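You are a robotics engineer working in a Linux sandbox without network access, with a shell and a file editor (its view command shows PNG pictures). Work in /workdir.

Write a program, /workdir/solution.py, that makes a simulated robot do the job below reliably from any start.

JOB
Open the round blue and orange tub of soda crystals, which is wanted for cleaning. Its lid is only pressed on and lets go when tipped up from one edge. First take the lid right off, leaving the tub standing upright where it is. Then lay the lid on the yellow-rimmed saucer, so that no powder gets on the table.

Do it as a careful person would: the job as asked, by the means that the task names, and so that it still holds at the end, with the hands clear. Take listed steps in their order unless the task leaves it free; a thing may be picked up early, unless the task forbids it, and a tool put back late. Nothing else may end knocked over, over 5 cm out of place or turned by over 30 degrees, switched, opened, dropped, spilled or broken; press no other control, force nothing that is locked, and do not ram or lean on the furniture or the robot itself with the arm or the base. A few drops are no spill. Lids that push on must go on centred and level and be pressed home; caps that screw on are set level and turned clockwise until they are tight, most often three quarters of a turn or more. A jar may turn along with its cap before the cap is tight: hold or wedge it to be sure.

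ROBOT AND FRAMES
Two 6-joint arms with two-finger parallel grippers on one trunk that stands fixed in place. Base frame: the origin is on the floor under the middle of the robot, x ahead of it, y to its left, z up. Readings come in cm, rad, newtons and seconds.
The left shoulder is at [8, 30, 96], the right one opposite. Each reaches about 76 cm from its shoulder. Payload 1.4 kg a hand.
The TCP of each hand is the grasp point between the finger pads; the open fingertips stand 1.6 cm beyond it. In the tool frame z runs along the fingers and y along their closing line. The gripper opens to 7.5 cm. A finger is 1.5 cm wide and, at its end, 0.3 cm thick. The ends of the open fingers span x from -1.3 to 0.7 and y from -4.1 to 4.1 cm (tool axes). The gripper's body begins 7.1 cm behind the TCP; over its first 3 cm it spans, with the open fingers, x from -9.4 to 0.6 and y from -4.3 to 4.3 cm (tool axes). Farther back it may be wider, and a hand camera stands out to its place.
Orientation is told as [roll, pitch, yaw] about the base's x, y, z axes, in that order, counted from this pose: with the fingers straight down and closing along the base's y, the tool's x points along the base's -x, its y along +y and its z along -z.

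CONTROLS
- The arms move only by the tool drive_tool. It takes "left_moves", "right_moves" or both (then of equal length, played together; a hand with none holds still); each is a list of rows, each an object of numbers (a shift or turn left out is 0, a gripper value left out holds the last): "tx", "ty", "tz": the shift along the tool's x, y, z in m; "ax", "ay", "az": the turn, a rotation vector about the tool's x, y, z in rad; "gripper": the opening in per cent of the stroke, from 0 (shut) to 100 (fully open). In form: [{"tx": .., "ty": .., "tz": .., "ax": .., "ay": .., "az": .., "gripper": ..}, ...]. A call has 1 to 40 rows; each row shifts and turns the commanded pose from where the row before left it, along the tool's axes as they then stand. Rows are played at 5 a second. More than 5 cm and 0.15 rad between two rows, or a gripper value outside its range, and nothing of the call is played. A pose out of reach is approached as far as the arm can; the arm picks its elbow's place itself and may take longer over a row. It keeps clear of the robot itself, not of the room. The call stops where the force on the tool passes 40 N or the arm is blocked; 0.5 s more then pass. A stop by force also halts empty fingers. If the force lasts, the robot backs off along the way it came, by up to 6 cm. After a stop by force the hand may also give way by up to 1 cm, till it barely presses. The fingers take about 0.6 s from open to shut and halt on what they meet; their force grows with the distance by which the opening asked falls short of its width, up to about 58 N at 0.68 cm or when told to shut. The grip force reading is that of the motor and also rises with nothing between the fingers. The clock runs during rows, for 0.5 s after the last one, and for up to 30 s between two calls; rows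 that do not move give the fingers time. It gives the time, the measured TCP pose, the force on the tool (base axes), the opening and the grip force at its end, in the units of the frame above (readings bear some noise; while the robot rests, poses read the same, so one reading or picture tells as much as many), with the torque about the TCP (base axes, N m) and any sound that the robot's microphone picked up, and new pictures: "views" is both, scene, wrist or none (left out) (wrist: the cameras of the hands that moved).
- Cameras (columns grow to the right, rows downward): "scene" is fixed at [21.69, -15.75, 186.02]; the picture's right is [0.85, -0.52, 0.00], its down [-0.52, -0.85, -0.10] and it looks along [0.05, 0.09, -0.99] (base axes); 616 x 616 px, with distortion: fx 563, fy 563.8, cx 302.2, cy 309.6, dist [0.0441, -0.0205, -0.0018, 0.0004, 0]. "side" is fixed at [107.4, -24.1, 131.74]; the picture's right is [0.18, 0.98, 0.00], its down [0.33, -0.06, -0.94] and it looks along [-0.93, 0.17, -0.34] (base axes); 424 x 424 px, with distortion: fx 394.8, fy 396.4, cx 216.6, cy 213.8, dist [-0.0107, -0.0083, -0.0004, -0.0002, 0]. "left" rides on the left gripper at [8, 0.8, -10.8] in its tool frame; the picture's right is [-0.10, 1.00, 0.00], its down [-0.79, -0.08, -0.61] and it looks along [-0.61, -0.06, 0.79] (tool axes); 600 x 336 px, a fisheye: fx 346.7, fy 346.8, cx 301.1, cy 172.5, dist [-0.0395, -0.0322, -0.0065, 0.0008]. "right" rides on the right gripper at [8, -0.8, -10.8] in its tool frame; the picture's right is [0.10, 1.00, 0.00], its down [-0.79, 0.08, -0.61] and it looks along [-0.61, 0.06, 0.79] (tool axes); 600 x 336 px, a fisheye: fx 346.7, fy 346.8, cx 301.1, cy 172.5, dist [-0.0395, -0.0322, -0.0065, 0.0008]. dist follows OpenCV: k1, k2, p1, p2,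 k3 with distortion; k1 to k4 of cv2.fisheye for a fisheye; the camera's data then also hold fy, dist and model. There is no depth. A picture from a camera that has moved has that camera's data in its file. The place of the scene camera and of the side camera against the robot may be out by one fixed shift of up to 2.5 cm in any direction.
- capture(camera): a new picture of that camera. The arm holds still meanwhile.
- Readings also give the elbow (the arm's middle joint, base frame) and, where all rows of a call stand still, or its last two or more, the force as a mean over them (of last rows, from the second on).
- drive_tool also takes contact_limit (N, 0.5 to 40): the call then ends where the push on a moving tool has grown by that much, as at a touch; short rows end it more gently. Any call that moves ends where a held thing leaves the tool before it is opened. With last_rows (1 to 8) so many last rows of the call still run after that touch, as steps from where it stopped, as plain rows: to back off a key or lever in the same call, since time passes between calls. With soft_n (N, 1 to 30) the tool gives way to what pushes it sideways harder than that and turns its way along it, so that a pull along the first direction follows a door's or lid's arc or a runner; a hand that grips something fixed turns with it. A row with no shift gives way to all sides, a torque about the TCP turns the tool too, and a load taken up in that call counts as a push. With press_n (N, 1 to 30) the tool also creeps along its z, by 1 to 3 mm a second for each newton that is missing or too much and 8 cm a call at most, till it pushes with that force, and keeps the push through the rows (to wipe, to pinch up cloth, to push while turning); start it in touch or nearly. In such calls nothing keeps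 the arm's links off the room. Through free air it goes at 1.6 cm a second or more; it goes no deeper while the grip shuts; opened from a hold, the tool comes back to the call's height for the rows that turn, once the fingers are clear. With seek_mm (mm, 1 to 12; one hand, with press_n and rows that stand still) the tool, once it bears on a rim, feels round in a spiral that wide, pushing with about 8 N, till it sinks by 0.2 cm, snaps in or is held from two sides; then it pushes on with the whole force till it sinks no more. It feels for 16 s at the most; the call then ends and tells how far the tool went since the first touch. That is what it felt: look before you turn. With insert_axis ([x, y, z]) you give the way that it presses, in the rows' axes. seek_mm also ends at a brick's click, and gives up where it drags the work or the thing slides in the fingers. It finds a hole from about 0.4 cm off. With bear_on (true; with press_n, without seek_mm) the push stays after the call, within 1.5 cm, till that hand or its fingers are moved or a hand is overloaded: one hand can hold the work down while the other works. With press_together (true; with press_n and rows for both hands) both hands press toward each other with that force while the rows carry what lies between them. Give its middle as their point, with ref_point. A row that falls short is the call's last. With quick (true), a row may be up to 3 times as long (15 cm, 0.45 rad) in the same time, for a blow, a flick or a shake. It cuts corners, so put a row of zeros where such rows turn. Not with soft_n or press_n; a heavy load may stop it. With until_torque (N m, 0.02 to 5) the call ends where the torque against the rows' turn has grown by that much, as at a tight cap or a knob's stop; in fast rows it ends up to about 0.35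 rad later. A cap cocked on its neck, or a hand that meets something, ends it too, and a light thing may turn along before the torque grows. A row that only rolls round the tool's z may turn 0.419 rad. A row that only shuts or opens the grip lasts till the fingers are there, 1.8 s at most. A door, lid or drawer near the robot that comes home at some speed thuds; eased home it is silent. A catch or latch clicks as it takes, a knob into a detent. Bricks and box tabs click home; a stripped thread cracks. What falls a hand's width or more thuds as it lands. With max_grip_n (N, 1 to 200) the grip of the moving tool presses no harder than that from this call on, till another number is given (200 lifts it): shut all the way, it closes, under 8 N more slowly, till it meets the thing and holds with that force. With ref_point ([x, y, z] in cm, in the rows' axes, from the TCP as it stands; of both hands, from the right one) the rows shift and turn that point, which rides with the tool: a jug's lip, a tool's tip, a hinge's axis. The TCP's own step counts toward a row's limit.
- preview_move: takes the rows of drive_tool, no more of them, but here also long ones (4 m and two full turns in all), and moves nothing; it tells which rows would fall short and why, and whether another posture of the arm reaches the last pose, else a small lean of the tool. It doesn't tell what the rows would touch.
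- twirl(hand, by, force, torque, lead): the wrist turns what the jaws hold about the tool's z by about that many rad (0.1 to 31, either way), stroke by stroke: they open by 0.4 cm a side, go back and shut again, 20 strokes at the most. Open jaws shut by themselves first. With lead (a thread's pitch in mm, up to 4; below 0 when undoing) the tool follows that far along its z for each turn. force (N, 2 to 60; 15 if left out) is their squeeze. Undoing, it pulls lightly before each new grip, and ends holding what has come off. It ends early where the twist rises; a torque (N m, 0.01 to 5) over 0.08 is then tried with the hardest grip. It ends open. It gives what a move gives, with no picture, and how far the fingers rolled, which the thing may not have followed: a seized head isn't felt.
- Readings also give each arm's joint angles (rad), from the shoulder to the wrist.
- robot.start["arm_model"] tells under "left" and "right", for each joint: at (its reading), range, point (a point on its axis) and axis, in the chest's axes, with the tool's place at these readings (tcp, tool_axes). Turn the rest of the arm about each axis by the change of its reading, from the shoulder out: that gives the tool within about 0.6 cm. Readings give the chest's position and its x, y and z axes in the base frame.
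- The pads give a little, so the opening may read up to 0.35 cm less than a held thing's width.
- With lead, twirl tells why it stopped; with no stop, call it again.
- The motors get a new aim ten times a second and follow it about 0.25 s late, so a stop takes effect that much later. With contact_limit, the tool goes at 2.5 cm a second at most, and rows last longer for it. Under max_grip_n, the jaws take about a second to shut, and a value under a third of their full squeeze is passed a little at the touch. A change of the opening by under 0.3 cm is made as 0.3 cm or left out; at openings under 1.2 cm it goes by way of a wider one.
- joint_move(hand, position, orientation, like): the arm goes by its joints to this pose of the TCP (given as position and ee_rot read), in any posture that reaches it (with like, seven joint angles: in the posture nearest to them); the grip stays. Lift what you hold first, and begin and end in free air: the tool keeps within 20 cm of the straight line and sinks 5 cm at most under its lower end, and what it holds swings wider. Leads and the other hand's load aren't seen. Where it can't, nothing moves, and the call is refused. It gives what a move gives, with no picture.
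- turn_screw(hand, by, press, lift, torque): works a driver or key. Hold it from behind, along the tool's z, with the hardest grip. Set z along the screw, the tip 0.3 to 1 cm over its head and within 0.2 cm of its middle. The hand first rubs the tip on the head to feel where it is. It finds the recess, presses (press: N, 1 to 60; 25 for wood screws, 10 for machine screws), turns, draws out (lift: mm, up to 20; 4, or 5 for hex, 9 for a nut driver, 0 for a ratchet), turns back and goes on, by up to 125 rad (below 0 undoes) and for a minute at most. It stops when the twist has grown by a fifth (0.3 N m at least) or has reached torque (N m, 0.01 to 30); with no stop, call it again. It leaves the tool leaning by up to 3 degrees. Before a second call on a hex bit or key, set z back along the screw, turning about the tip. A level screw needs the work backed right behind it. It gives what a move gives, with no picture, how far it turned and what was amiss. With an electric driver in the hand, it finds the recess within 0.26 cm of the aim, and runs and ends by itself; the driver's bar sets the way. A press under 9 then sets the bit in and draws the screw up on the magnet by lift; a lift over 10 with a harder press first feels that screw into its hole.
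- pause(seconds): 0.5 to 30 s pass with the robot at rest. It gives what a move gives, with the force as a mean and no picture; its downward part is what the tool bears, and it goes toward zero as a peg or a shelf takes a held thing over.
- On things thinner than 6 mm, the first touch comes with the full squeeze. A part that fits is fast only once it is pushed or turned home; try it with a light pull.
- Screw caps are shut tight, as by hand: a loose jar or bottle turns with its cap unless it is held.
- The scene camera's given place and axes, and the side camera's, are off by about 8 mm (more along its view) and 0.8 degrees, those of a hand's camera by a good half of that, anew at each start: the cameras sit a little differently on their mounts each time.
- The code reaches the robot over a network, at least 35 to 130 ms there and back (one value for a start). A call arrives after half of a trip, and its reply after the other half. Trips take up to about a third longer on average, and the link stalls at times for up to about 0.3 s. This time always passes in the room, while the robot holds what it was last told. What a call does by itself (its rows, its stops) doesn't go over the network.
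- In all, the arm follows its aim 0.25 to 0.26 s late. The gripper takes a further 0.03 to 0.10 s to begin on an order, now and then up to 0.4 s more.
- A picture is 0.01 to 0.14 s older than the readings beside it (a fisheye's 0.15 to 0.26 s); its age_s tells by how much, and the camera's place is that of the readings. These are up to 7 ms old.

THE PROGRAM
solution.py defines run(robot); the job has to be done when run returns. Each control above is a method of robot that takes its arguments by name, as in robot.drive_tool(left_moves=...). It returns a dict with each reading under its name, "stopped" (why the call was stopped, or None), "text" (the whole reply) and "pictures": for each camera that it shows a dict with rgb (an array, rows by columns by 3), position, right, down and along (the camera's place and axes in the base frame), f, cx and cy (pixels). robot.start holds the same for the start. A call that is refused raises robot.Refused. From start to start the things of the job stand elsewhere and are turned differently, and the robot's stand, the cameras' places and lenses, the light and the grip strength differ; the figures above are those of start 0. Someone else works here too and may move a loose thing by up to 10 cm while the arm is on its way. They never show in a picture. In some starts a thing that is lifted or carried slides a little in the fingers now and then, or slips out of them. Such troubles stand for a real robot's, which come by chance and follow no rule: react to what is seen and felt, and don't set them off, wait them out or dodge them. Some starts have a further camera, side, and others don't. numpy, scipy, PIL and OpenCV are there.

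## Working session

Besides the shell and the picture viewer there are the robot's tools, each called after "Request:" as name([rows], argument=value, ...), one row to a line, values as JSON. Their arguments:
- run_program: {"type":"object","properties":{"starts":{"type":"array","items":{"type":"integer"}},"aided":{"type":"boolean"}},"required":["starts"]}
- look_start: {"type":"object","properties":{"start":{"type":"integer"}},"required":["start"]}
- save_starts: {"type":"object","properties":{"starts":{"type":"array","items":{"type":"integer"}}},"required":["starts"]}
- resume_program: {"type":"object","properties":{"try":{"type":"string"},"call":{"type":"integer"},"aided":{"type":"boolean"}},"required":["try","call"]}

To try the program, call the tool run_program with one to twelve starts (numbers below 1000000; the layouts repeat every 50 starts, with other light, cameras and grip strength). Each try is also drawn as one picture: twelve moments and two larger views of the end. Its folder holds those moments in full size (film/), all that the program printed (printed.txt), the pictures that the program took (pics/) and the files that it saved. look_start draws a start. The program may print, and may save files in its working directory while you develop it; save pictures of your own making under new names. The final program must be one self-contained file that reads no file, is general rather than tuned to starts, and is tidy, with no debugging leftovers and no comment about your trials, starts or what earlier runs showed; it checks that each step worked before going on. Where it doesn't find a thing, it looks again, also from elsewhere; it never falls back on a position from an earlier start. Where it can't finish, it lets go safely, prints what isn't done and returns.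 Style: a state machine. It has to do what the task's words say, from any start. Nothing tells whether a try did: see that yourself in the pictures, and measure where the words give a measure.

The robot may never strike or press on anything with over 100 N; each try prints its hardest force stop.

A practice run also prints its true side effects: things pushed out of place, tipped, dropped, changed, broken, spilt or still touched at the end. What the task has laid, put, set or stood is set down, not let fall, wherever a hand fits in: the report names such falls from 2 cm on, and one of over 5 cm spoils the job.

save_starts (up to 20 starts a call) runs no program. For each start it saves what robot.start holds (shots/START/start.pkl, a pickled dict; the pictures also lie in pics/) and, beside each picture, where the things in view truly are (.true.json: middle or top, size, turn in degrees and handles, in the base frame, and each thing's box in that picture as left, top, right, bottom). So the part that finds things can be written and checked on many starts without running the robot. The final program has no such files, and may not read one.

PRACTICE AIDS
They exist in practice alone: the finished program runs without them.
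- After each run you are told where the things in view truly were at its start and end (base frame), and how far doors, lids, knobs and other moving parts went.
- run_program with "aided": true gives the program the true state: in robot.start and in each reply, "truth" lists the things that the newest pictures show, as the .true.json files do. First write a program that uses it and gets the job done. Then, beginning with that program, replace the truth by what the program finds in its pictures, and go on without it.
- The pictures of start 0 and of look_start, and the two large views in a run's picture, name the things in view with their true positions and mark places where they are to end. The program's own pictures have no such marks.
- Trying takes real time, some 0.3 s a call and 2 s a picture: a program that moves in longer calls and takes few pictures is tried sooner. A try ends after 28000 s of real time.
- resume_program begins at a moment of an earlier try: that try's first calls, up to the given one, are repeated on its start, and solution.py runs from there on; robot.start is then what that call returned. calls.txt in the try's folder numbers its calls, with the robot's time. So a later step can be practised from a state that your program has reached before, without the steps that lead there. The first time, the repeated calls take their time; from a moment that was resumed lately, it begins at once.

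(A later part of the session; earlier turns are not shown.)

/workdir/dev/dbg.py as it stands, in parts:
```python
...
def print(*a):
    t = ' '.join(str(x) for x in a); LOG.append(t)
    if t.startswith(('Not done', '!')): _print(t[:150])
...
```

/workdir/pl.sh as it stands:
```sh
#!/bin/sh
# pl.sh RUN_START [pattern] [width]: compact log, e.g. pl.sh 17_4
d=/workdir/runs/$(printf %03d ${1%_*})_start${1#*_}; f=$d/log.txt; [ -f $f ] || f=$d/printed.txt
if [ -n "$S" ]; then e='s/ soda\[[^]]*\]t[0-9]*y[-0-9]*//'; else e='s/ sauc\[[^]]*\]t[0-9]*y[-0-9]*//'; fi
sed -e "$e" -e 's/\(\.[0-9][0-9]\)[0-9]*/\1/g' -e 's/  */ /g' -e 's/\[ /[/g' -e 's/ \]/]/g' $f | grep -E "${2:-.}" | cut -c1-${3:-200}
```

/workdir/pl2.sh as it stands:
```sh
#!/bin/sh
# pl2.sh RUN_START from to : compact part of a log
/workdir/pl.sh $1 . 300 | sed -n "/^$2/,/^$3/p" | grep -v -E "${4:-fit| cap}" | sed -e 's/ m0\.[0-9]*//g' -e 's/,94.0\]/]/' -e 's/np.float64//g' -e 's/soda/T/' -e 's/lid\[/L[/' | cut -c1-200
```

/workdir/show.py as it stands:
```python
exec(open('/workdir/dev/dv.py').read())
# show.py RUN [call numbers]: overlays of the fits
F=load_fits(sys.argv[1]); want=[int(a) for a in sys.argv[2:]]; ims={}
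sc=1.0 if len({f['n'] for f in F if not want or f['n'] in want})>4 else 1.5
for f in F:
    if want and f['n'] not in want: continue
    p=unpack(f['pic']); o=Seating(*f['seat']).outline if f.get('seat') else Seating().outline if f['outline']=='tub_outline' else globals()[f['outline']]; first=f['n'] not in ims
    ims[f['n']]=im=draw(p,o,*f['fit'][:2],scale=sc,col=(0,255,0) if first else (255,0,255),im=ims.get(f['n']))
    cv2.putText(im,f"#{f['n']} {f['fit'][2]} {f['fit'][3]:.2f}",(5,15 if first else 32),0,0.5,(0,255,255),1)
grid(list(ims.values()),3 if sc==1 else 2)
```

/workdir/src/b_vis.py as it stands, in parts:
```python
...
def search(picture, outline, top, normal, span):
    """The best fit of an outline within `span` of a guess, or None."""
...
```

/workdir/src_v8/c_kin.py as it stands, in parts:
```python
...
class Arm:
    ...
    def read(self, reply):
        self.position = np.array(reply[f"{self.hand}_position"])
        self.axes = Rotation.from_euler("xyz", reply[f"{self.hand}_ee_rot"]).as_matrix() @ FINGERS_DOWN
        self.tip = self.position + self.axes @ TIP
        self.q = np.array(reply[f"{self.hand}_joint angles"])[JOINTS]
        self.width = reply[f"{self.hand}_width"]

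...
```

Request:
run_program(starts=[2,3,52,53,102,103,21,71], aided=true)

```text
start 2: the program ran to its end; ended at 272 s after 182 calls; force stops 0; side effects: none; picture: runs/048_start2/film.png
truly, at the start (base frame, cm): soda crystals tub middle [67.5, -23.2, 94.0], turned -27.0 degrees; lid middle [67.5, -23.2, 99.2], turned -27.0 degrees; saucer middle [58.6, -0.1, 89.5], turned 140.0 degrees; round stool seat middle [14.0, -61.0, 64.3], turned to -0.0 degrees (shut -1350.0, open 4050.0)
truly, at the end (base frame, cm): soda crystals tub middle [67.9, -22.7, 94.0], turned -28.0 degrees; lid middle [58.0, -0.6, 90.7], turned 17.0 degrees; saucer middle [59.1, 0.0, 89.5], turned 139.0 degrees
truly, parts that move: round stool seat turns from -1350 (shut) to 4050 (open) degrees: -0 at the start, -0 to -0 on the way, -0 at the end
! pry: stopped in row 2 (left hand): the arm was blocked (hand on s
! pry: stopped in row 2 (left hand): the arm was blocked (hand on s
! pry: stopped in row 2 (left hand): the arm was blocked (hand on s
! pry: stopped in row 1 (left hand): the arm was blocked (hand on s
! E lid off 1.3 z90.7 t5 n182

start 3: the program ran to its end; ended at 203 s after 143 calls; force stops 0; side effects: none; picture: runs/048_start3/film.png
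truly, at the start (base frame, cm): soda crystals tub middle [68.9, -20.8, 94.0], turned -126.0 degrees; lid middle [68.9, -20.8, 99.2], turned -126.0 degrees; saucer middle [64.4, -1.7, 89.5], turned -156.0 degrees; round stool seat middle [14.0, -61.0, 64.3], turned to -0.0 degrees (shut -1350.0, open 4050.0)
truly, at the end (base frame, cm): soda crystals tub middle [69.3, -19.9, 94.0], turned -133.0 degrees; lid middle [63.4, -0.9, 90.7], turned -111.0 degrees; saucer middle [64.4, -1.6, 89.5], turned -155.0 degrees
truly, parts that move: round stool seat turns from -1350 (shut) to 4050 (open) degrees: -0 at the start, -0 to -0 on the way, -0 at the end
! E Q7- Q10+ lid off 1.2 z90.7 t6 n143

start 52: the program ran to its end; ended at 165 s after 110 calls; force stops 0; side effects: none; picture: runs/048_start52/film.png
truly, at the start (base frame, cm): soda crystals tub middle [67.5, -23.2, 94.0], turned -27.0 degrees; lid middle [67.5, -23.2, 99.2], turned -27.0 degrees; saucer middle [58.6, -0.1, 89.5], turned 140.0 degrees; round stool seat middle [14.0, -61.0, 64.3], turned to -0.0 degrees (shut -1350.0, open 4050.0)
truly, at the end (base frame, cm): soda crystals tub middle [67.4, -22.2, 94.0], turned -24.0 degrees; lid middle [58.0, -0.6, 90.7], turned 23.0 degrees; saucer middle [59.1, 0.1, 89.5], turned 140.0 degrees
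truly, parts that move: round stool seat turns from -1350 (shut) to 4050 (open) degrees: -0 at the start, -0 to -0 on the way, -0 at the end
! pry: stopped in row 2 (left hand): the arm was blocked (hand on s
! E lid off 1.3 z90.7 t6 n110

start 53: the program ran to its end; ended at 162 s after 109 calls; force stops 0; side effects: none; picture: runs/048_start53/film.png
truly, at the start (base frame, cm): soda crystals tub middle [68.9, -20.8, 94.0], turned -126.0 degrees; lid middle [68.9, -20.8, 99.2], turned -126.0 degrees; saucer middle [64.4, -1.7, 89.5], turned -156.0 degrees; round stool seat middle [14.0, -61.0, 64.3], turned to -0.0 degrees (shut -1350.0, open 4050.0)
truly, at the end (base frame, cm): soda crystals tub middle [68.4, -20.4, 94.0], turned -124.0 degrees; lid middle [63.5, -1.0, 90.8], turned -97.0 degrees; saucer middle [64.6, -1.7, 89.5], turned -155.0 degrees
truly, parts that move: round stool seat turns from -1350 (shut) to 4050 (open) degrees: -0 at the start, -0 to -0 on the way, -0 at the end
! E Q10+ lid off 1.3 z90.8 t6 n109

start 102: the program ran to its end; ended at 209 s after 141 calls; force stops 0; side effects: none; picture: runs/048_start102/film.png
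truly, at the start (base frame, cm): soda crystals tub middle [67.5, -23.2, 94.0], turned -27.0 degrees; lid middle [67.5, -23.2, 99.2], turned -27.0 degrees; saucer middle [58.6, -0.1, 89.5], turned 140.0 degrees; round stool seat middle [14.0, -61.0, 64.3], turned to -0.0 degrees (shut -1350.0, open 4050.0)
truly, at the end (base frame, cm): soda crystals tub middle [67.6, -22.2, 94.0], turned -26.0 degrees; lid middle [59.8, 0.0, 90.7], turned 24.0 degrees; saucer middle [58.9, 0.1, 89.5], turned 140.0 degrees
truly, parts that move: round stool seat turns from -1350 (shut) to 4050 (open) degrees: -0 at the start, -0 to -0 on the way, -0 at the end
! pry: stopped in row 2 (left hand): the arm was blocked (hand on s
! pry: stopped in row 1 (left hand): the arm was blocked (hand on s
! E lid off 0.9 z90.7 t5 n141

start 103: the program ran to its end; ended at 155 s after 108 calls; force stops 0; side effects: none; picture: runs/048_start103/film.png
truly, at the start (base frame, cm): soda crystals tub middle [68.9, -20.8, 94.0], turned -126.0 degrees; lid middle [68.9, -20.8, 99.2], turned -126.0 degrees; saucer middle [64.4, -1.7, 89.5], turned -156.0 degrees; round stool seat middle [14.0, -61.0, 64.3], turned to -0.0 degrees (shut -1350.0, open 4050.0)
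truly, at the end (base frame, cm): soda crystals tub middle [68.8, -19.9, 94.0], turned -122.0 degrees; lid middle [65.5, -1.4, 90.7], turned -88.0 degrees; saucer middle [64.4, -1.7, 89.5], turned -156.0 degrees
truly, parts that move: round stool seat turns from -1350 (shut) to 4050 (open) degrees: -0 at the start, -0 to -0 on the way, -0 at the end
! E Q12+ lid off 1.1 z90.7 t7 n108

start 21: the program ran to its end; ended at 152 s after 98 calls; force stops 0; side effects: none; picture: runs/048_start21/film.png
truly, at the start (base frame, cm): soda crystals tub middle [72.1, -10.9, 94.0], turned -17.0 degrees; lid middle [72.1, -10.9, 99.2], turned -17.0 degrees; saucer middle [54.4, -0.5, 89.5], turned -26.0 degrees; ramekin middle [80.0, -40.4, 90.9], turned -90.0 degrees; round stool seat middle [24.0, -61.0, 64.3], turned to -0.0 degrees (shut -1350.0, open 4050.0)
truly, at the end (base frame, cm): soda crystals tub middle [71.1, -11.1, 94.0], turned -18.0 degrees; lid middle [53.9, 1.0, 90.8], turned -32.0 degrees; saucer middle [54.3, -0.4, 89.5], turned -28.0 degrees
truly, parts that move: round stool seat turns from -1350 (shut) to 4050 (open) degrees: -0 at the start, -0 to -0 on the way, -0 at the end
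! E Q11+ lid off 1.5 z90.8 t8 n98

start 71: the program ran to its end; ended at 298 s after 185 calls; force stops 0; side effects: none; picture: runs/048_start71/film.png
truly, at the start (base frame, cm): soda crystals tub middle [72.1, -10.9, 94.0], turned -17.0 degrees; lid middle [72.1, -10.9, 99.2], turned -17.0 degrees; saucer middle [54.4, -0.5, 89.5], turned -26.0 degrees; ramekin middle [80.0, -40.4, 90.9], turned -90.0 degrees; round stool seat middle [24.0, -61.0, 64.3], turned to -0.0 degrees (shut -1350.0, open 4050.0)
truly, at the end (base frame, cm): soda crystals tub middle [72.2, -11.7, 94.0], turned -18.0 degrees; lid middle [54.0, -0.3, 90.8], turned -15.0 degrees; saucer middle [55.2, -1.1, 89.5], turned -25.0 degrees
truly, parts that move: round stool seat turns from -1350 (shut) to 4050 (open) degrees: -0 at the start, -0 to -0 on the way, -0 at the end
! free: the lid does not come off
! pinch: the tub and its lid are not where they were
! pinch: the tub and its lid are not where they were
! E Q11+ Q13+ lid off 1.4 z90.8 t7 n185
```

```bash
cd /workdir; ./pl2.sh 48_52 ease sight_tub | head -14; ./pl.sh 48_52 'PLAN.*\||SQUEEZE|STOP|lid_gap|POPPED|^!' 210; ./pl.sh 48_2 'PLAN.*\||SQUEEZE|STOP|lid_gap|POPPED|^!' 170; cat dev/t47.py | head -5; ls -la dev/stops.pkl; grep -l stops.pkl dev/*.py
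```

```text
ease
 #22 t35 | l [66.4 -18.5 100.18] e[1.27 1.59 1.] w0.42 F[-6 7 2] | r [65.66 -26. 95.71] e[0.28 -2.03 0.45] w7.50 F[-9 -1 -2] T[67.7,-23.2]t0y-28 L[67.7,-23.2,99.2]t0y-28
 #23 t36 | l [66.35 -18.63 100.26] e[2.52 2.89 1.25] w0.42 F[3 4 1] | r [65.71 -25.81 95.35] e[0.95 -3.61 0.49] w7.50 F[9 -7 3] T[67.8,-23.1]t0y-28 L[67.8,-23.1,99.2]t0y-28
 SQUEEZE 6.0 [(array([1., -6., -0.]), 0.58), (array([-1., 6., -1.]), 0.49)]
 #24 t38 | l [64.11 -17.52 99.5] e[2.11 2.27 0.46] w0.42 F[8 0 0] | r [64.48 -24.5 94.] e[1.64 -3.79 -0.85] w7.50 F[8 -7 0] T[66.7,-21.9]t0y-22 L[66.7,-21.9,99.2]t0y-22
 #25 t40 | l [64.45 -16.95 99.28] e[-0.05 0.02 -0.09] w0.42 F[-2 2 0] | r [64.33 -24.78 94.31] e[0.17 -0.62 -1.37] w7.50 F[-2 0 -4] T[66.6,-21.9]t0y-22 L[66.6,-21.9,99.2]t0y-22
 #26 t42 | l [64.51 -16.91 99.3] e[-0.05 -0.05 -1.57] w0.42 F[4 -3 -2] | r [64.21 -25.13 96.13] e[-0.04 -0.3 -1.5] w7.50 F[-2 1 -2] T[66.6,-21.9]t0y-22 L[66.6,-21.9,99.2]t0y-22
 #27 t43 | l [64.43 -17.03 99.48] e[0.11 -0.02 -2.52] w0.42 F[1 -2 -3] T[66.6,-21.9]t0y-22 L[66.6,-21.9,99.2]t0y-22
 #28 t44 | l [64.52 -16.89 99.66] e[0.06 -0.13 -2.73] w0.44 F[-4 2 -2] T[66.6,-21.9]t0y-22 L[66.6,-21.9,99.2]t0y-22
 #29 t46 | l [64.71 -14.12 100.29] e[-0.05 -0.26 -1.28] w0.42 F[7 -4 -2] | r [62.62 -27.21 96.04] e[0.2 0.08 -0.79] w7.50 F[6 -1 1] T[66.6,-21.9]t0y-23 L[66.6,-21.9,99.2]t0y-23
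sight_tub
 PLAN [68.25 -23.84 100.05] [59.35 -0.26 90.85] left in -85 hd -55 dip 2 s0.95 off[0. 0. 0.] | right in 57 hd 57 dip 28 s0.00 off[0. 0. 0.] [np.float64(5.1), np.float64(1.6)]
 PLAN [68.25 -23.84 100.05] [59.35 -0.26 90.85] left in -85 hd -65 dip -4 s0.98 off[-1.8 -0.39 2.18] | right in 57 hd 57 dip 32 s0.00 off[0.14 0.92 -0.56] [np.float64(2.4), np.float64(1.5)]
 SQUEEZE 6.0 [(array([1., -6., -0.]), 0.58), (array([-1., 6., -1.]), 0.49)]
 PLAN [68.25 -23.84 100.05] [59.35 -0.26 90.85] left in -90 hd -70 dip -4 s0.98 off[-3.21 0.94 2.4] | right in 60 hd 60 dip 32 s0.00 off[-1.58 2.65 -0.1] [np.float64(0.9), np.float64(0.6)]
 PLAN [68.25 -23.84 100.05] [59.35 -0.26 90.85] left in -95 hd -75 dip -4 s0.98 off[-2.64 1.3 2.19] | right in 55 hd 55 dip 36 s0.00 off[-0.91 2.57 -0.47] [np.float64(2.1), np.float64(0.1)]
 SQUEEZE 12.0 [(array([-2., -10., -1.]), 0.77), (array([2., 12., -4.]), 0.66)]
 lid_gap 0.23
 #59 STOP stopped in row 2 (left hand): the arm was blocked (hand on something outside); the commanded pose is now the measured one []
! pry: stopped in row 2 (left hand): the arm was blocked (hand on s
 lid_gap 2.03
! E lid off 1.3 z90.7 t6 n110
 PLAN [68.51 -23.52 100.11] [59.94 0.27 90.91] left in -85 hd -55 dip 2 s0.95 off[0. 0. 0.] | right in 57 hd 57 dip 28 s0.00 off[0. 0. 0.] [np.float64(5.2), np.float64(1.
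 PLAN [68.51 -23.52 100.11] [59.94 0.27 90.91] left in -85 hd -65 dip -4 s0.98 off[-2.04 -0.75 2.09] | right in 57 hd 57 dip 32 s0.00 off[-0.3 0.58 -0.62] [np.float64(2.5
 SQUEEZE 6.0 [(array([1., -7., -1.]), 0.51), (array([1., 6., -2.]), 0.49)]
 PLAN [68.51 -23.52 100.11] [59.94 0.27 90.91] left in -95 hd -75 dip -4 s0.98 off[-3.8 0.38 2.37] | right in 55 hd 55 dip 36 s0.00 off[-1.89 1.88 -0.32] [np.float64(1.5)
 PLAN [68.51 -23.52 100.11] [59.94 0.27 90.91] left in -95 hd -75 dip -4 s0.98 off[-3.15 0.63 1.99] | right in 55 hd 55 dip 36 s0.00 off[-1.38 1.98 -0.56] [np.float64(2.1
 SQUEEZE 12.0 [(array([-2., -11., -1.]), 0.81), (array([2., 12., -4.]), 0.66)]
 #50 STOP stopped in row 2 (left hand): the arm was blocked (hand on something outside); the commanded pose is now the measured one []
! pry: stopped in row 2 (left hand): the arm was blocked (hand on s
 PLAN [67.57 -22.58 100.11] [59.94 0.27 90.91] left in -90 hd -70 dip -4 s0.98 off[-2.31 -0.82 2.26] | right in 60 hd 60 dip 32 s0.00 off[-0.58 0.88 -0.34] [np.float64(1.
 PLAN [67.57 -22.58 100.11] [59.94 0.27 90.91] left in -90 hd -70 dip -4 s0.98 off[-2.08 -0.58 1.88] | right in 52 hd 52 dip 36 s0.00 off[-0.15 0.71 -0.68] [np.float64(1.
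 SQUEEZE 11.25 [(array([-1., -10., -0.]), 0.85), (array([1., 11., -3.]), 0.65)]
 #77 STOP stopped in row 2 (left hand): the arm was blocked (hand on something outside); the commanded pose is now the measured one []
! pry: stopped in row 2 (left hand): the arm was blocked (hand on s
 PLAN [67.8 -22.81 100.11] [59.94 0.27 90.91] left in -105 hd -69 dip -1 s0.98 off[-2.54 -0.56 2.29] | right in 37 hd 37 dip 36 s0.00 off[-0.65 1.01 -0.32] [np.float64(3.
 PLAN [67.8 -22.81 100.11] [59.94 0.27 90.91] left in -90 hd -70 dip -4 s0.98 off[-1.92 -0.56 1.78] | right in 52 hd 52 dip 36 s0.00 off[-0.08 0.86 -0.71] [np.float64(1.6
 SQUEEZE 10.5 [(array([-0., -10., -1.]), 0.77), (array([1., 11., -3.]), 0.64)]
 #105 STOP stopped in row 2 (left hand): the arm was blocked (hand on something outside); the commanded pose is now the measured one []
! pry: stopped in row 2 (left hand): the arm was blocked (hand on s
 PLAN [68.04 -22.81 100.11] [59.94 0.27 90.91] left in -105 hd -69 dip -1 s0.98 off[-2.52 -0.7 2.34] | right in 37 hd 37 dip 36 s0.00 off[-0.68 1.14 -0.25] [np.float64(4.
 PLAN [68.04 -22.81 100.11] [59.94 0.27 90.91] left in -90 hd -70 dip -4 s0.98 off[-2.07 -0.68 1.99] | right in 52 hd 52 dip 36 s0.00 off[-0.12 0.66 -0.65] [np.float64(1.
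 SQUEEZE 10.5 [(array([-0., -10., -1.]), 0.81), (array([1., 11., -3.]), 0.63)]
 #132 STOP stopped in row 1 (left hand): the arm was blocked (hand on something outside); the commanded pose is now the measured one []
! pry: stopped in row 1 (left hand): the arm was blocked (hand on s
 lid_gap 1.27
! E lid off 1.3 z90.7 t5 n182
exec(open('dev/dv.py').read()); exec(open('src/d_plan.py').read())
from multiprocessing import Pool
class A: solve=Arm.solve
def qmax(a,lay,pry):
    q=a.arm.solve(*a.pose(lay.tub)); k=a.arm.kin
-rw-r--r-- 1 agent agent 799921 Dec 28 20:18 dev/stops.pkl
dev/t59.py
dev/t60.py
```

```bash
cd /workdir && ./pl.sh 48_71 . 300 | sed -n '/^pry/,$p' | grep -v -E "^ #[0-9]+ t|discs|marks" | sed -e 's/soda/T/; s/lid\[/L[/; s/np.float64//g' | cut -c1-150 | head -120
```

```text
pry
 #47 cap left T[70.9,-10.5,94.0]t0y-17 L[70.9,-10.5,99.2]t0y-17
 fit tub [70.4 -11.47 99.59] d[-0.35 -0.83 0.16] n[-1.34 -1.25] 110 0.85
 #49 cap left T[71.0,-10.6,94.0]t0y-16 L[71.0,-10.7,99.9]t7y-17
 fit body [70.44 -11.54 99.53] d[0.03 -0.08 -0.06] n[-1.46 -0.86] 81 0.83
 lid_gap 1.17
 POPPED True 11.25
unclamp
survey
 #56 cap scene T[71.0,-10.9,94.0]t0y-15 L[71.0,-10.8,99.3]t0y-15
sight_lid
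 PLAN [72.8 -11.3 99.88] [55.38 -0.92 90.68] right in -23 hd -23 dip 2 s1.00 off[-1.88 1.14 1.12]
 #58 cap right T[71.0,-10.9,94.0]t0y-15 L[71.0,-10.8,99.3]t0y-15
 fit lid [71.07 -10.53 101.16] d[-0.49 0.26 0.15] n[-2.75 -3.73] 261 1.00
 fit tub [71.05 -10.52 101.17] d[-0.02 0.01 0.01] n[-2.62 -3.68] 335 0.98
 seating [0. 0. 0.] [0. 0. 0.]
 fit tub [71.05 -10.52 101.17] d[0.28 -0.51 -0.3] n[-2.62 -3.68] 335 0.98
 locate [70.59 -11.17 101.18]
 PLAN [72.8 -11.3 99.88] [55.38 -0.92 90.68] left in -75 hd -75 dip 2 s1.00 off[-2.01 0.7 -0.32]
 #60 cap left T[71.0,-10.9,94.0]t0y-15 L[71.0,-10.8,99.3]t0y-15
 fit lid [71.01 -11.11 99.37] d[0.01 0.21 -0.01] n[-1.39 -0.39] 275 1.00
 fit tub [71.01 -11.09 99.38] d[0. 0.02 0.01] n[-1.38 -0.45] 348 0.98
 seating [0. 0. 0.] [0. 0. 0.]
 fit tub [71.01 -11.09 99.38] d[0.02 0.23 -0.01] n[-1.38 -0.45] 348 0.98
 locate [70.77 -11.17 99.45]
pinch
 #62 cap left T[71.0,-10.9,94.0]t0y-15 L[71.0,-10.8,99.3]t0y-15
 fit tub [70.94 -11.14 99.44] d[0.18 0.03 0.01] n[-1.06 -0.16] 97 0.80
 fit tub [70.94 -11.14 99.44] d[0.08 0.34 0.07] n[-1.06 -0.18] 97 0.80
 fit tub [70.95 -11.13 99.45] d[-0.91 -1.93 -0.36] n[-1.04 -0.11] 97 0.80
 fit tub [68.26 -9.91 99.04] d[-0.08 0.08 -0.52] n[-1.67 -5.66] 64 0.36
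 locate [70.95 -11.14 99.42]
free
 #67 cap left T[71.2,-11.1,94.0]t0y-17 L[71.1,-11.0,99.5]t2y-17
 fit tub [71.14 -11.28 99.49] d[0.2 -0.14 0.06] n[-1.03 -0.16] 92 0.84
! free: the lid does not come off
recover
survey
 #77 cap scene T[71.2,-11.1,94.0]t0y-17 L[71.2,-11.1,99.3]t0y-5
sight_tub
 PLAN [72.8 -11.54 99.88] [55.38 -0.92 90.68] left in -95 hd -65 dip -2 s0.98 off[-1.85 0.4 -0.45] | right in 55 hd 55 dip 32 s0.00 off[-2.21 0.37 1.3
 #79 cap left T[71.2,-11.1,94.0]t0y-17 L[71.2,-11.1,99.3]t0y-5
 fit tub [71.51 -11.38 99.2] d[-0.02 -0.65 -0.45] n[-1.6 -1.34] 345 0.97
 locate [71.19 -11.65 99.4]
 #80 cap right T[71.2,-11.1,94.0]t0y-17 L[71.2,-11.1,99.3]t0y-5
 fit tub [71.82 -10.6 101.34] d[-0.78 -0.59 0.4] n[-2.09 -0.96] 252 0.88
 locate [71.52 -10.74 100.71]
 PLAN [72.8 -11.54 99.88] [55.38 -0.92 90.68] left in -95 hd -65 dip -2 s0.98 off[-1.61 -0.11 -0.48] | right in 55 hd 55 dip 28 s0.00 off[-1.28 0.8 0.
 #82 cap left T[71.2,-11.1,94.0]t0y-17 L[71.2,-11.1,99.3]t0y-5
 fit tub [71.37 -11.44 99.17] d[0.26 -0.43 -0.13] n[-0.99 -0.95] 348 0.97
 locate [71.16 -11.64 99.32]
 #83 cap right T[71.2,-11.1,94.0]t0y-17 L[71.2,-11.1,99.3]t0y-5
 fit tub [71.84 -10.65 101.34] d[0.32 0.21 -0.06] n[-2.15 -1.06] 252 0.91
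 locate [71.55 -10.79 100.73]
clamp
 #85 cap left T[71.2,-11.1,94.0]t0y-17 L[71.2,-11.1,99.3]t0y-5
 fit tub [71.22 -11.51 99.39] d[0.1 0.17 0.22] n[-1.31 -1.65] 107 0.81
 locate [71.28 -11.43 99.64]
 #87 cap right T[71.2,-11.1,94.0]t0y-17 L[71.2,-11.1,99.3]t0y-5
 fit tub [70.99 -11.08 101.24] d[-0.42 -0.22 0.26] n[-1.85 -0.97] 75 0.66
 fit tub [70.98 -11.1 101.24] d[-0.47 -0.42 -0.3] n[-1.94 -1.04] 73 0.65
 fit tub [70.86 -13.54 100.81] d[-0.05 -0.46 -0.06] n[-1. -3.69] 68 0.62
 fit tub [72.19 -9.92 99.21] d[-0.44 -0.69 0.22] n[-2.32 -2.51] 44 0.35
 locate [71.12 -11.02 101.04]
 #88 cap right T[71.2,-11.1,94.0]t0y-17 L[71.2,-11.1,99.3]t0y-5
 fit tub [71. -11.07 101.23] d[0.01 0.01 -0.] n[-1.76 -0.93] 78 0.68
 fit tub [71.89 -10.38 101.5] d[0.07 -0.46 -0.23] n[-0.9 -0.65] 71 0.52
 fit tub [70.88 -13.54 100.8] d[0.21 -0.23 0.05] n[-0.78 -3.72] 67 0.62
 fit tub [70.98 -11.11 101.24] d[1.02 0.29 0.39] n[-1.87 -1.18] 77 0.68
 locate [71.12 -11.01 101.04]
 SQUEEZE 12.75 [(array([-6., -9., -1.]), 0.97), (array([-1., 11., -2.]), 0.73)]
pry
 #97 cap left T[71.4,-11.2,94.0]t0y-19 L[71.4,-11.2,99.4]t0y-7
 fit tub [70.85 -12.23 99.68] d[-0.39 -0.74 0.21] n[-1.57 -1.72] 98 0.77
 #99 cap left T[71.4,-11.3,94.0]t0y-19 L[71.4,-11.4,100.1]t10y-8
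 fit body [70.9 -12.3 99.52] d[0.05 -0.08 -0.15] n[-1.36 -1.22] 80 0.82
 lid_gap 1.51
 POPPED True 12.75
unclamp
survey
 #107 cap scene T[71.4,-11.3,94.0]t0y-19 L[71.4,-11.5,99.7]t4y-8
sight_lid
 PLAN [73.27 -11.77 99.88] [55.38 -0.92 90.68] right in -23 hd -23 dip 2 s1.00 off[-2.16 0.77 1.17]
 #109 cap right T[71.4,-11.3,94.0]t0y-19 L[71.4,-11.5,99.7]t4y-8
 fit lid [71.66 -11.13 101.46] d[-0.34 0.5 0.03] n[-3.17 -7.88] 260 0.97
 fit tub [71.58 -11.06 101.5] d[-0.08 0.07 0.04] n[-2.81 -7.9] 305 0.88
 seating [0. 0. 0.] [0. 0. 0.]
 fit tub [71.58 -11.06 101.5] d[0.15 -0.8 0.2] n[-2.81 -7.9] 305 0.88
 locate [71.02 -12.61 102.02]
 PLAN [73.27 -11.77 99.88] [55.38 -0.92 90.68] left in -60 hd -60 dip 2 s1.00 off[-1.99 0.34 -0.23]
 #111 cap left T[71.4,-11.3,94.0]t0y-19 L[71.4,-11.5,99.7]t4y-8
 fit lid [71.57 -12.01 99.4] d[-0.13 1.04 0.57] n[-1.69 -5.14] 276 1.00
 fit tub [71.55 -11.88 99.46] d[-0.03 0.13 0.06] n[-1.47 -5.41] 340 0.95
 seating [0. 0. 0.] [0. 0. 0.]
 fit tub [71.55 -11.88 99.46] d[-0.16 1.17 0.63] n[-1.47 -5.41] 340 0.95
 locate [71.26 -12.93 100.61]
pinch
 #113 cap left T[71.4,-11.3,94.0]t0y-19 L[71.4,-11.5,99.7]t4y-8
 fit tub [71.39 -13.8 99.88] d[0.14 -0.86 -0.16] n[-1.29 -5.48] 68 0.43
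 fit tub [71.6 -11.67 99.83] d[0.13 0.25 0.33] n[-1.54 -5.6] 68 0.61
 fit tub [71.4 -13.82 99.87] d[0.17 0.61 0.18] n[-1.26 -5.59] 68 0.43
 fit tub [71.66 -14.11 97.65] d[0.43 0.01 0.5] n[0.23 -5.68] 67 0.41
 locate None
! pinch: the tub and its lid are not where they were
recover
survey
 #119 cap scene T[71.4,-11.3,94.0]t0y-19 L[71.4,-11.5,99.7]t4y-8
sight_lid
 PLAN [73.27 -11.77 99.88] [55.38 -0.92 90.68] left in -45 hd -45 dip 2 s1.00 off[-2.01 -1.16 0.73]
 #121 cap left T[71.4,-11.3,94.0]t0y-19 L[71.4,-11.5,99.7]t4y-8
 fit lid [71.86 -12. 99.11] d[-0.23 -0.02 0.09] n[-1.3 -5.86] 276 1.00
 fit tub [71.8 -11.89 99.18] d[-0.06 0.11 0.07] n[-0.93 -5.98] 323 0.90
 seating [0. 0. 0.] [0. 0. 0.]
 fit tub [71.8 -11.89 99.18] d[-0.29 0.09 0.16] n[-0.93 -5.98] 323 0.90
 locate [71.57 -13.38 100.34]
 PLAN [73.27 -11.77 99.88] [55.38 -0.92 90.68] left in -45 hd -45 dip 2 s1.00 off[-1.7 -1.61 0.46]
 #123 cap left T[71.4,-11.3,94.0]t0y-19 L[71.4,-11.5,99.7]t4y-8
 fit lid [71.83 -12.05 99.1] d[-0.25 0.48 0.29] n[-1.32 -5.72] 276 1.00
 fit tub [71.79 -11.96 99.15] d[-0.04 0.08 0.06] n[-0.97 -5.81] 325 0.91
 seating [0. 0. 0.] [0. 0. 0.]
```

```bash
cd /workdir && ./pl2.sh 48_71 pinch recover | head -22 | cut -c1-170; ./pl2.sh 48_71 pry unclamp | tail -14| cut -c1-170;  ./pl.sh 48_71 . 300 | sed -n '/#123 cap/,$p' | grep -v -E "^ #[0-9]+ t|discs|marks" | sed -e 's/soda/T/; s/lid\[/L[/; s/np.float64//g' | cut -c1-130 | head -60
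```

```text
pinch
 locate [70.95 -11.14 99.42]
 #63 t98 | l [69.03 -4.13 98.86] e[-0.05 0.15 0.52] w3.00 F[-8 3 1] T[71.0,-10.9]t0y-15 L[71.0,-10.8,99.3]t0y-15
 #64 t99 | l [69.23 -5.1 99.15] e[-0.09 0.13 0.74] w3.00 F[-8 3 1] T[71.0,-10.9]t0y-15 L[71.0,-10.8,99.3]t0y-15
 #65 t100 | l [69.73 -5.88 98.92] e[0.1 0.38 0.78] w3.00 F[-10 4 0] T[71.1,-10.9]t0y-16 L[71.1,-10.9,99.3]t0y-16
 #66 t103 | l [69.86 -5.89 99.1] e[0.24 0.37 0.96] w0.88 F[-9 3 1] T[71.2,-11.1]t0y-17 L[71.1,-11.0,99.5]t2y-17
free
 #68 t105 | l [70.02 -5.65 99.35] e[0.18 0.07 -2.05] w0.88 F[0 0 -4] T[71.2,-11.1]t0y-17 L[71.2,-11.0,99.5]t1y-17
 #69 t106 | l [69.9 -5.88 99.47] e[0.15 0.14 -3.23] w0.88 F[0 0 -4] T[71.2,-11.1]t0y-17 L[71.2,-11.0,99.5]t2y-17
 #70 t108 | l [69.97 -5.75 99.62] e[0.22 0.05 -4.1] w0.88 F[5 -2 -4] T[71.2,-11.1]t0y-17 L[71.2,-11.0,99.5]t3y-17
 #71 t111 | l [69.84 -5.89 99.32] e[0.29 0.31 1.06] w0.84 F[1 0 2] T[71.2,-11.1]t0y-17 L[71.2,-11.0,99.5]t1y-17
! free: the lid does not come off
recover
pinch
 locate None
! pinch: the tub and its lid are not where they were
recover
pinch
 locate None
! pinch: the tub and its lid are not where they were
recover
pinch
pry
 #46 t64 | l [72.3 -5.6 97.63] e[5.15 6.81 -2.74] w0.96 F[-1 11 -4] T[70.9,-10.5]t0y-17 L[70.9,-10.5,99.2]t0y-17
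 #48 t65 | l [72.31 -5.62 98.31] e[5.16 6.79 -2.07] w2.84 F[0 11 -2] T[71.0,-10.6]t0y-16 L[71.0,-10.7,99.9]t7y-17
 lid_gap 1.17
 #50 t67 | l [72.11 -5.92 96.93] e[4.97 6.51 0.47] w0.28 F[-3 11 2] T[71.0,-10.9]t0y-15 L[71.0,-10.8,99.3]t0y-16
 POPPED True 11.25
unclamp
pry
 #96 t149 | l [72.3 -6.26 97.57] e[5.76 7.7 -3.54] w0.88 F[-6 15 -4] T[71.4,-11.2]t0y-19 L[71.4,-11.2,99.4]t0y-7
 #98 t150 | l [72.44 -6.22 98.59] e[5.9 7.74 -2.54] w3.20 F[2 13 -2] T[71.4,-11.3]t0y-19 L[71.4,-11.4,100.1]t10y-8
 lid_gap 1.51
 #100 t151 | l [72.36 -6.39 97.36] e[5.81 7.58 0.96] w0.72 F[7 8 0] T[71.4,-11.3]t1y-19 L[71.4,-11.5,99.7]t5y-8
 POPPED True 12.75
unclamp
 #123 cap left T[71.4,-11.3,94.0]t0y-19 L[71.4,-11.5,99.7]t4y-8
 fit lid [71.83 -12.05 99.1] d[-0.25 0.48 0.29] n[-1.32 -5.72] 276 1.00
 fit tub [71.79 -11.96 99.15] d[-0.04 0.08 0.06] n[-0.97 -5.81] 325 0.91
 seating [0. 0. 0.] [0. 0. 0.]
 fit tub [71.79 -11.96 99.15] d[0.13 -0.36 -0.29] n[-0.96 -5.82] 325 0.91
 locate [71.55 -13.4 100.23]
pinch
 #125 cap left T[71.4,-11.3,94.0]t0y-19 L[71.4,-11.5,99.7]t4y-8
 fit tub [71.75 -11.83 99.71] d[0.2 1.59 -0.05] n[-0.58 -6.37] 68 0.65
 fit tub [71.75 -11.83 99.71] d[0.05 0.48 0.31] n[-0.58 -6.36] 68 0.65
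 fit tub [72.17 -14.56 99.35] d[-0.27 0.1 -0.24] n[-1.72 -3.97] 76 0.46
 fit tub [72.15 -12.52 98.83] d[-0.45 -1.97 -0.3] n[0.44 -3.96] 94 0.64
 locate None
! pinch: the tub and its lid are not where they were
recover
survey
 #131 cap scene T[71.4,-11.3,94.0]t0y-19 L[71.4,-11.5,99.7]t4y-8
sight_lid
 PLAN [73.27 -11.77 99.88] [55.38 -0.92 90.68] left in -30 hd -30 dip 2 s1.00 off[-1.72 -1.63 0.36]
 #133 cap left T[71.4,-11.3,94.0]t0y-19 L[71.4,-11.5,99.7]t4y-8
 fit lid [72.22 -11.83 99.45] d[-0.36 0.54 0.48] n[-1.08 -6.34] 263 1.00
 fit tub [72.17 -11.79 99.49] d[-0.05 0.05 0.04] n[-0.79 -6.29] 306 0.89
 seating [0. 0. 0.] [0. 0. 0.]
 fit tub [72.17 -11.78 99.49] d[0.25 -0.24 -0.05] n[-0.78 -6.29] 306 0.89
 locate [72.03 -12.89 100.03]
 PLAN [73.27 -11.77 99.88] [55.38 -0.92 90.68] left in -30 hd -30 dip 2 s1.00 off[-1.25 -1.12 0.15]
 #135 cap left T[71.4,-11.3,94.0]t0y-19 L[71.4,-11.5,99.7]t4y-8
 fit lid [72.36 -11.55 99.44] d[0.41 -0.05 -0.2] n[-0.98 -6.38] 276 1.00
 fit tub [72.31 -11.5 99.47] d[-0.05 0.05 0.04] n[-0.62 -6.33] 323 0.91
 seating [0. 0. 0.] [0. 0. 0.]
 fit tub [72.31 -11.5 99.47] d[0.36 -0. -0.16] n[-0.62 -6.33] 324 0.91
 locate [72.2 -12.63 100.06]
pinch
 #137 cap left T[71.4,-11.3,94.0]t0y-19 L[71.4,-11.5,99.7]t4y-8
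 fit tub [71.95 -11.98 99.62] d[-0.25 0.69 -0.06] n[0.47 -6.97] 65 0.57
 fit tub [72.37 -12.3 98.99] d[-0.12 0.41 0.08] n[0.62 -3.48] 107 0.67
 fit tub [71.93 -11.96 99.63] d[0.5 -1.35 -0.28] n[0.37 -6.93] 64 0.57
 fit tub [71.26 -11.83 99.92] d[1.65 0.3 -0.32] n[-0.86 -5.11] 52 0.44
 locate [72.37 -12.33 99.3]
 #139 cap left T[71.4,-11.3,94.0]t0y-19 L[71.4,-11.5,99.7]t4y-8
 fit tub [71.88 -11.02 99.72] d[-0.49 1.33 0.7] n[-2.95 -0.01] 89 0.64
 fit tub [72.15 -11.51 99.69] d[0.03 -0.05 0.14] n[0.17 -6.69] 89 0.68
 fit tub [72.16 -11.51 99.69] d[-0.81 2.33 0.24] n[0.2 -6.71] 89 0.68
 fit tub [71.58 -11.76 99.72] d[1.81 -0.01 0.27] n[-0.58 -6.51] 65 0.47
 locate [72.15 -11.37 100.02]
 #142 cap left T[71.4,-11.3,94.0]t0y-19 L[71.4,-11.5,99.7]t4y-8
 fit tub [72.03 -12.14 99.59] d[-0.12 -0.77 0.01] n[0.69 -7.46] 74 0.54
 fit tub [72.39 -12.3 99.02] d[-0.15 0.56 0.24] n[0.67 -3.61] 119 0.67
 fit tub [72.03 -12.14 99.58] d[0.49 -1.41 -0.23] n[0.71 -7.51] 74 0.54
 fit tub [72.02 -12.13 99.59] d[-0.09 -3.33 -0.51] n[0.63 -7.49] 75 0.54
 locate [72.39 -12.34 99.38]
free
 #150 cap left T[72.2,-11.7,94.0]t0y-18 L[71.9,-11.6,99.8]t2y-4
 fit tub [73.18 -12.3 99.12] d[0.79 0.03 -0.05] n[0.03 -3.47] 94 0.77
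 #153 cap left T[72.2,-11.7,94.0]t0y-18 L[71.9,-11.6,100.6]t3y-4
 fit body [73.15 -11.94 99.43] d[-0.03 0.37 0.3] n[-0.38 -2.05] 86 0.93
 lid_gap 1.71
draw
 #158 cap left T[72.2,-11.7,94.0]t0y-18 L[69.6,-9.8,99.6]t5y-4
 body_shift -0.4
```

```bash
cd /workdir && cat dev/t59.py dev/t60.py | head -70; python3 show.py 48_71 109 111 113 67
```

```text
exec(open('dev/dv.py').read())
import re
R=[]
for d in sorted(glob.glob('runs/03[7-9]*')+glob.glob('runs/04*')):
    try: J=pickle.load(open(d+'/joints.pkl','rb')); L=open(d+'/log.txt').read().split('\n')
    except Exception as e: continue
    s=pickle.load(open(f"shots/{int(d.split('start')[1])%50}/start.pkl",'rb')); K={h:Kinematics(s,h) for h in HANDS}
    st={}; cur=None; stops={}
    for l in L:
        if re.fullmatch('[a-z_]+',l): cur=l
        m=re.match(r'  #(\d+) (t|STOP)',l)
        if m: st[int(m[1])]=cur
        if m and 'blocked' in l: stops[int(m[1])]='left' if 'left hand' in l else 'right'
    for j in J:
        if st.get(j['n']) not in('clamp','pry'): continue
        k=K[j['hand']]; stop=stops.get(j['n'])==j['hand']
        if j['n'] in stops and not stop: continue
        aim=j['path'][-1] if len(j['path']) else j['aim0']; q=j['q0'] if stop else j['q']
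        p,a=k.pose(q); P,A=k.pose(aim)
        R.append((stop,d[5:].replace('_start','_'),j['n'],j['hand'][0],st[j['n']],q[2]-k.stretched,aim[2]-k.stretched,aim-q,np.linalg.norm(P-p),np.linalg.norm(turn_vector(A@a.T)),j['F'],j['q']-j['q0'],k.margin(aim),aim))
pickle.dump(R,open('dev/stops.pkl','wb'))
def sh(r): print('STOP' if r[0] else '    ',*r[1:5],f'b{r[5]:.2f} B{r[6]:.2f}',r[7],f'lag{r[8]:.1f} rot{r[9]:.2f} F{np.round(r[10])} m{r[12]:.2f}')
for r in R:
    if r[0]: sh(r)
print()
for key in (lambda r:-r[9],lambda r:-np.abs(r[7][3:]).max(),lambda r:-np.abs(r[7][:3]).max(),lambda r:r[6]):
    for r in sorted([r for r in R if not r[0]],key=key)[:6]: sh(r)
    print()
exec(open('dev/dv.py').read())
R=pickle.load(open('dev/stops.pkl','rb'))
K={}
for r in sorted(R,key=lambda r:(not r[0],r[1],r[2])):
    if r[3]!='l' or r[5]>0.5 or r[8]<5.5: continue
    n=int(r[1].split('_')[1])%50
    if n not in K: K[n]=Kinematics(pickle.load(open(f'shots/{n}/start.pkl','rb')),'left')
    k=K[n]; aim=r[13]; q=aim-r[7]
    p,_,pts,ax=k.chain(q); lv=np.cross(ax,p-pts); lag=k.pose(aim)[0]-p; C=lv.T@(lv/STIFFNESS[:,None])/100
    w,V=np.linalg.eigh(C); V*=np.sign(V[0]); 
    if r[0] or r[4]=='pry': print('STOP' if r[0] else '    ',r[1],r[2],'q',q,'lag',lag.round(1),'Fe',(V.T@lag/w).round(0),w.round(3))
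```

View /workdir/v/a.png

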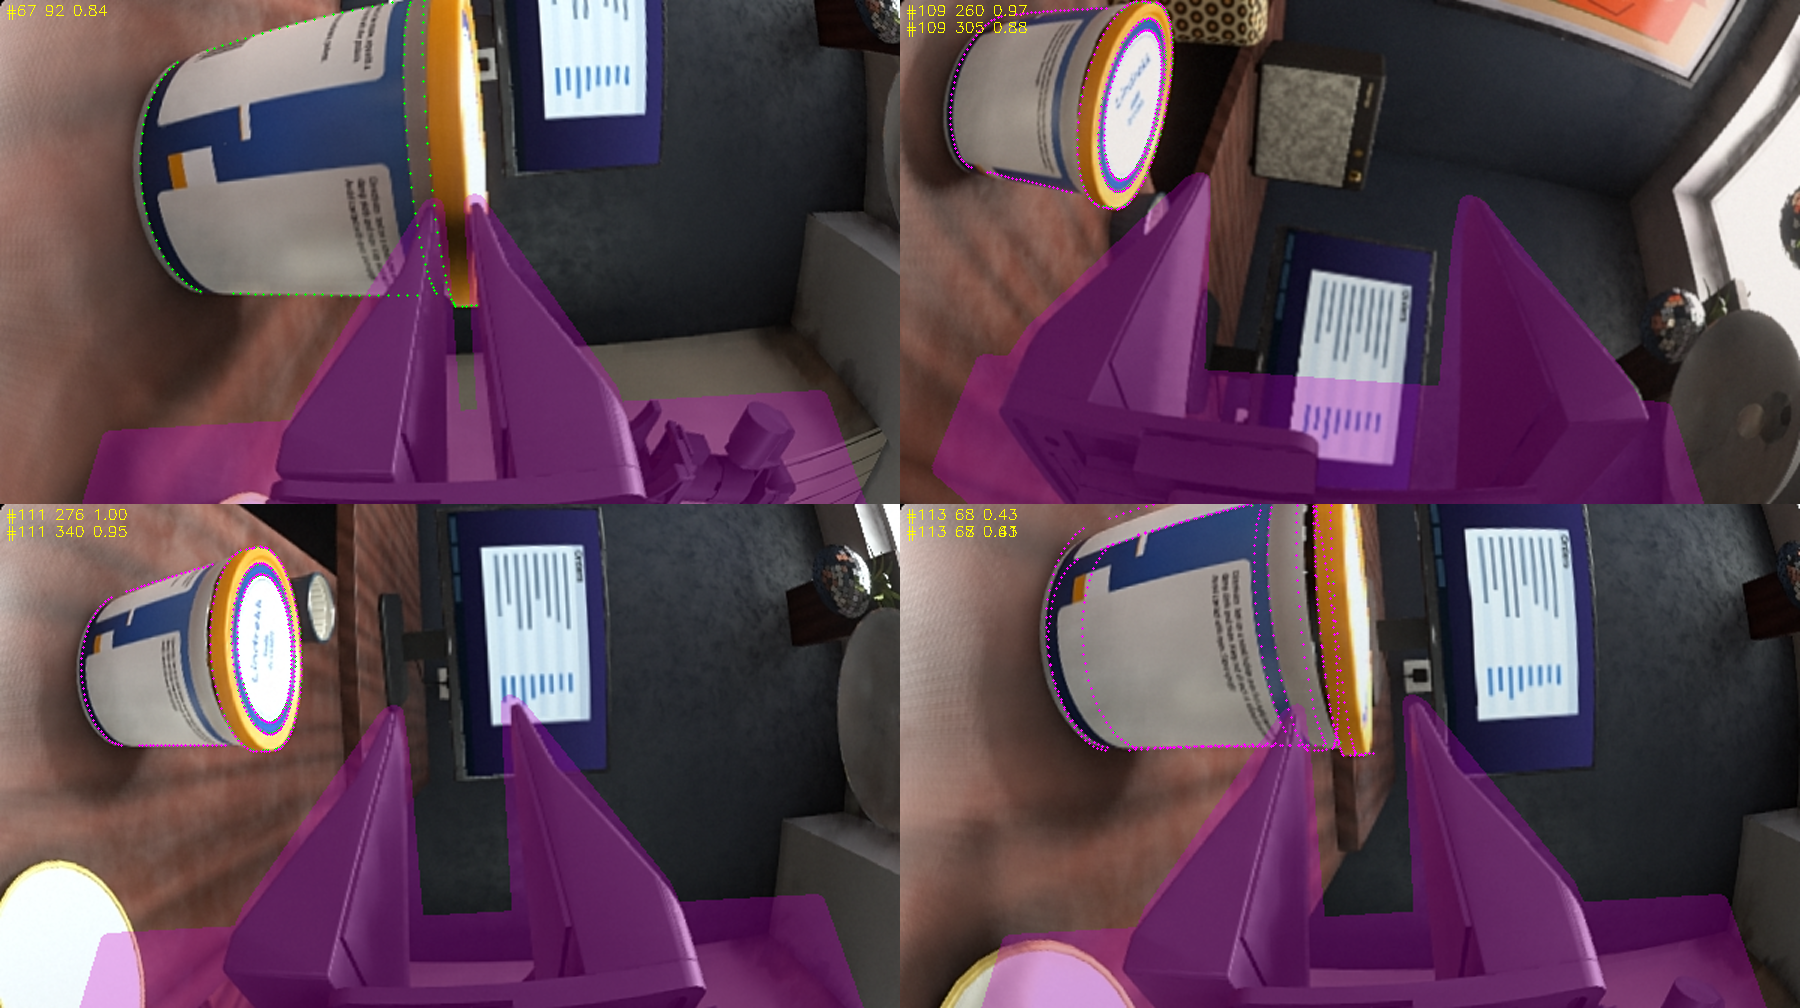

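```bash
cd /workdir && cat > dev/t68.py <<'E'
import re,glob,numpy as np
for d in sorted(glob.glob('runs/04[3-9]*')+glob.glob('runs/05*')):
    try: L=open(d+'/log.txt').read().split('\n')
    except: continue
    for i,l in enumerate(L):
        if l!='free': continue
        def P(s):
            m=re.search(r'\| (\w) \[([^\]]*)\] e\[([^\]]*)\]',s); return m and (m[1],np.array(m[2].split(),float),np.array(m[3].split(),float))
        h,seat,_=P(L[i-1]); o=[]
        for s in L[i+1:]:
            if re.fullmatch('[a-z_]+',s): break
            p=P(s)
            if p: o.append(f'{p[1][2]-seat[2]:.1f}/{p[2][2]:.1f}')
            if 'lid_gap' in s: o.append('g'+s.split()[-1][:4])
        print(d[5:].replace('_start','_'),h,seat[:2].round(),*o)
E
python3 dev/t68.py
```

```text
043_0 r [40. -5.] 1.4/-0.6 g1.51
043_2 r [ 65. -21.] 0.2/-1.8 0.4/-3.3 0.6/-3.7 0.0/0.6
043_2 r [ 67. -22.] 0.2/-2.0 0.4/-3.3 0.5/-3.8 0.0/0.7
043_21 l [69. -7.] 0.7/-1.6 2.0/-1.4 g2.03
043_24 l [ 38. -13.] 1.0/-0.9 1.6/-1.0 g1.87
043_3 l [ 67. -17.] 0.7/-1.9 1.8/-1.2 g1.91
043_30 l [ 39. -15.] 1.1/-1.1 1.8/-1.1 g1.91
043_4 l [ 37. -17.] 0.9/-1.1 1.7/-1.1 g1.71
043_52 r [ 64. -21.] 0.3/-1.7 0.5/-2.8 0.5/-3.7 0.0/0.6
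043_6 r [64. 12.] 0.4/-1.8 1.6/-1.9 g1.55
043_8 r [ 48. -17.] 1.3/-0.6 g1.43
046_1 r [ 42. -22.] 1.4/-0.5 g1.47
046_100 r [41. -5.] 1.2/-0.6 g1.31
046_104 l [ 37. -16.] 1.1/-1.1 g1.21
046_108 r [ 50. -21.] 1.3/-0.6 g1.47
046_121 r [67. -9.] 0.4/-1.7 1.8/-1.6 g1.95
046_124 l [ 37. -12.] 1.1/-0.9 1.7/-0.9 g1.83
046_2 r [ 63. -21.] 1.0/-1.2 1.9/-1.1 g1.87
046_21 l [69. -7.] 0.4/-2.0 1.7/-2.1 g1.79
046_3 l [ 67. -17.] 0.4/-1.9 1.7/-1.9 g1.79
046_52 r [ 64. -21.] 0.9/-1.3 1.9/-1.2 g1.99
046_6 r [64. 12.] 0.6/-1.7 1.5/-2.0 g1.43
047_205 l [ 46. -17.] 0.6/-1.6 1.8/-1.7 g1.75
047_207 l [51. -6.] 1.2/-0.9 g1.31
047_209 r [ 49. -15.] 1.2/-0.7 g1.27
047_210 l [61. -9.] 0.5/-1.8 2.0/-1.6 g1.91
047_211 l [64.  1.] 0.8/-1.4 1.7/-1.5 g1.79
047_212 r [ 46. -20.] 1.3/-0.5 g1.59
047_213 r [ 48. -12.] 1.5/-0.6 g1.51
047_214 r [55. -4.] 0.9/-1.1 1.9/-0.9 g2.07
047_215 r [ 49. -17.] 1.2/-0.8 g1.39
047_216 r [ 45. -13.] 1.5/-0.5 g1.59
047_217 r [57. -6.] 1.0/-1.0 1.9/-0.9 g1.99
047_218 l [53. -1.] 0.8/-1.3 1.9/-1.2 g1.99
048_102 r [ 63. -20.] 0.6/-1.5 2.1/-1.0 g2.27
048_103 r [ 65. -18.] 0.8/-1.2 1.8/-1.1 g1.91
048_2 r [ 63. -20.] 1.2/-1.0 g1.27
048_21 l [68. -7.] 0.2/-2.0 1.9/-1.4 g1.95
048_3 l [ 67. -15.] 0.3/-2.1 1.8/-2.0 g1.79
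048_52 r [ 62. -20.] 0.8/-1.3 2.2/-0.9 g2.03
048_53 l [ 67. -15.] 0.3/-1.9 1.5/-2.1 g1.37
048_71 l [70. -6.] 0.2/-2.0 0.4/-3.2 0.5/-4.1 0.2/1.1
048_71 l [ 68. -10.] 0.8/-1.5 1.4/-1.9 g1.71
```

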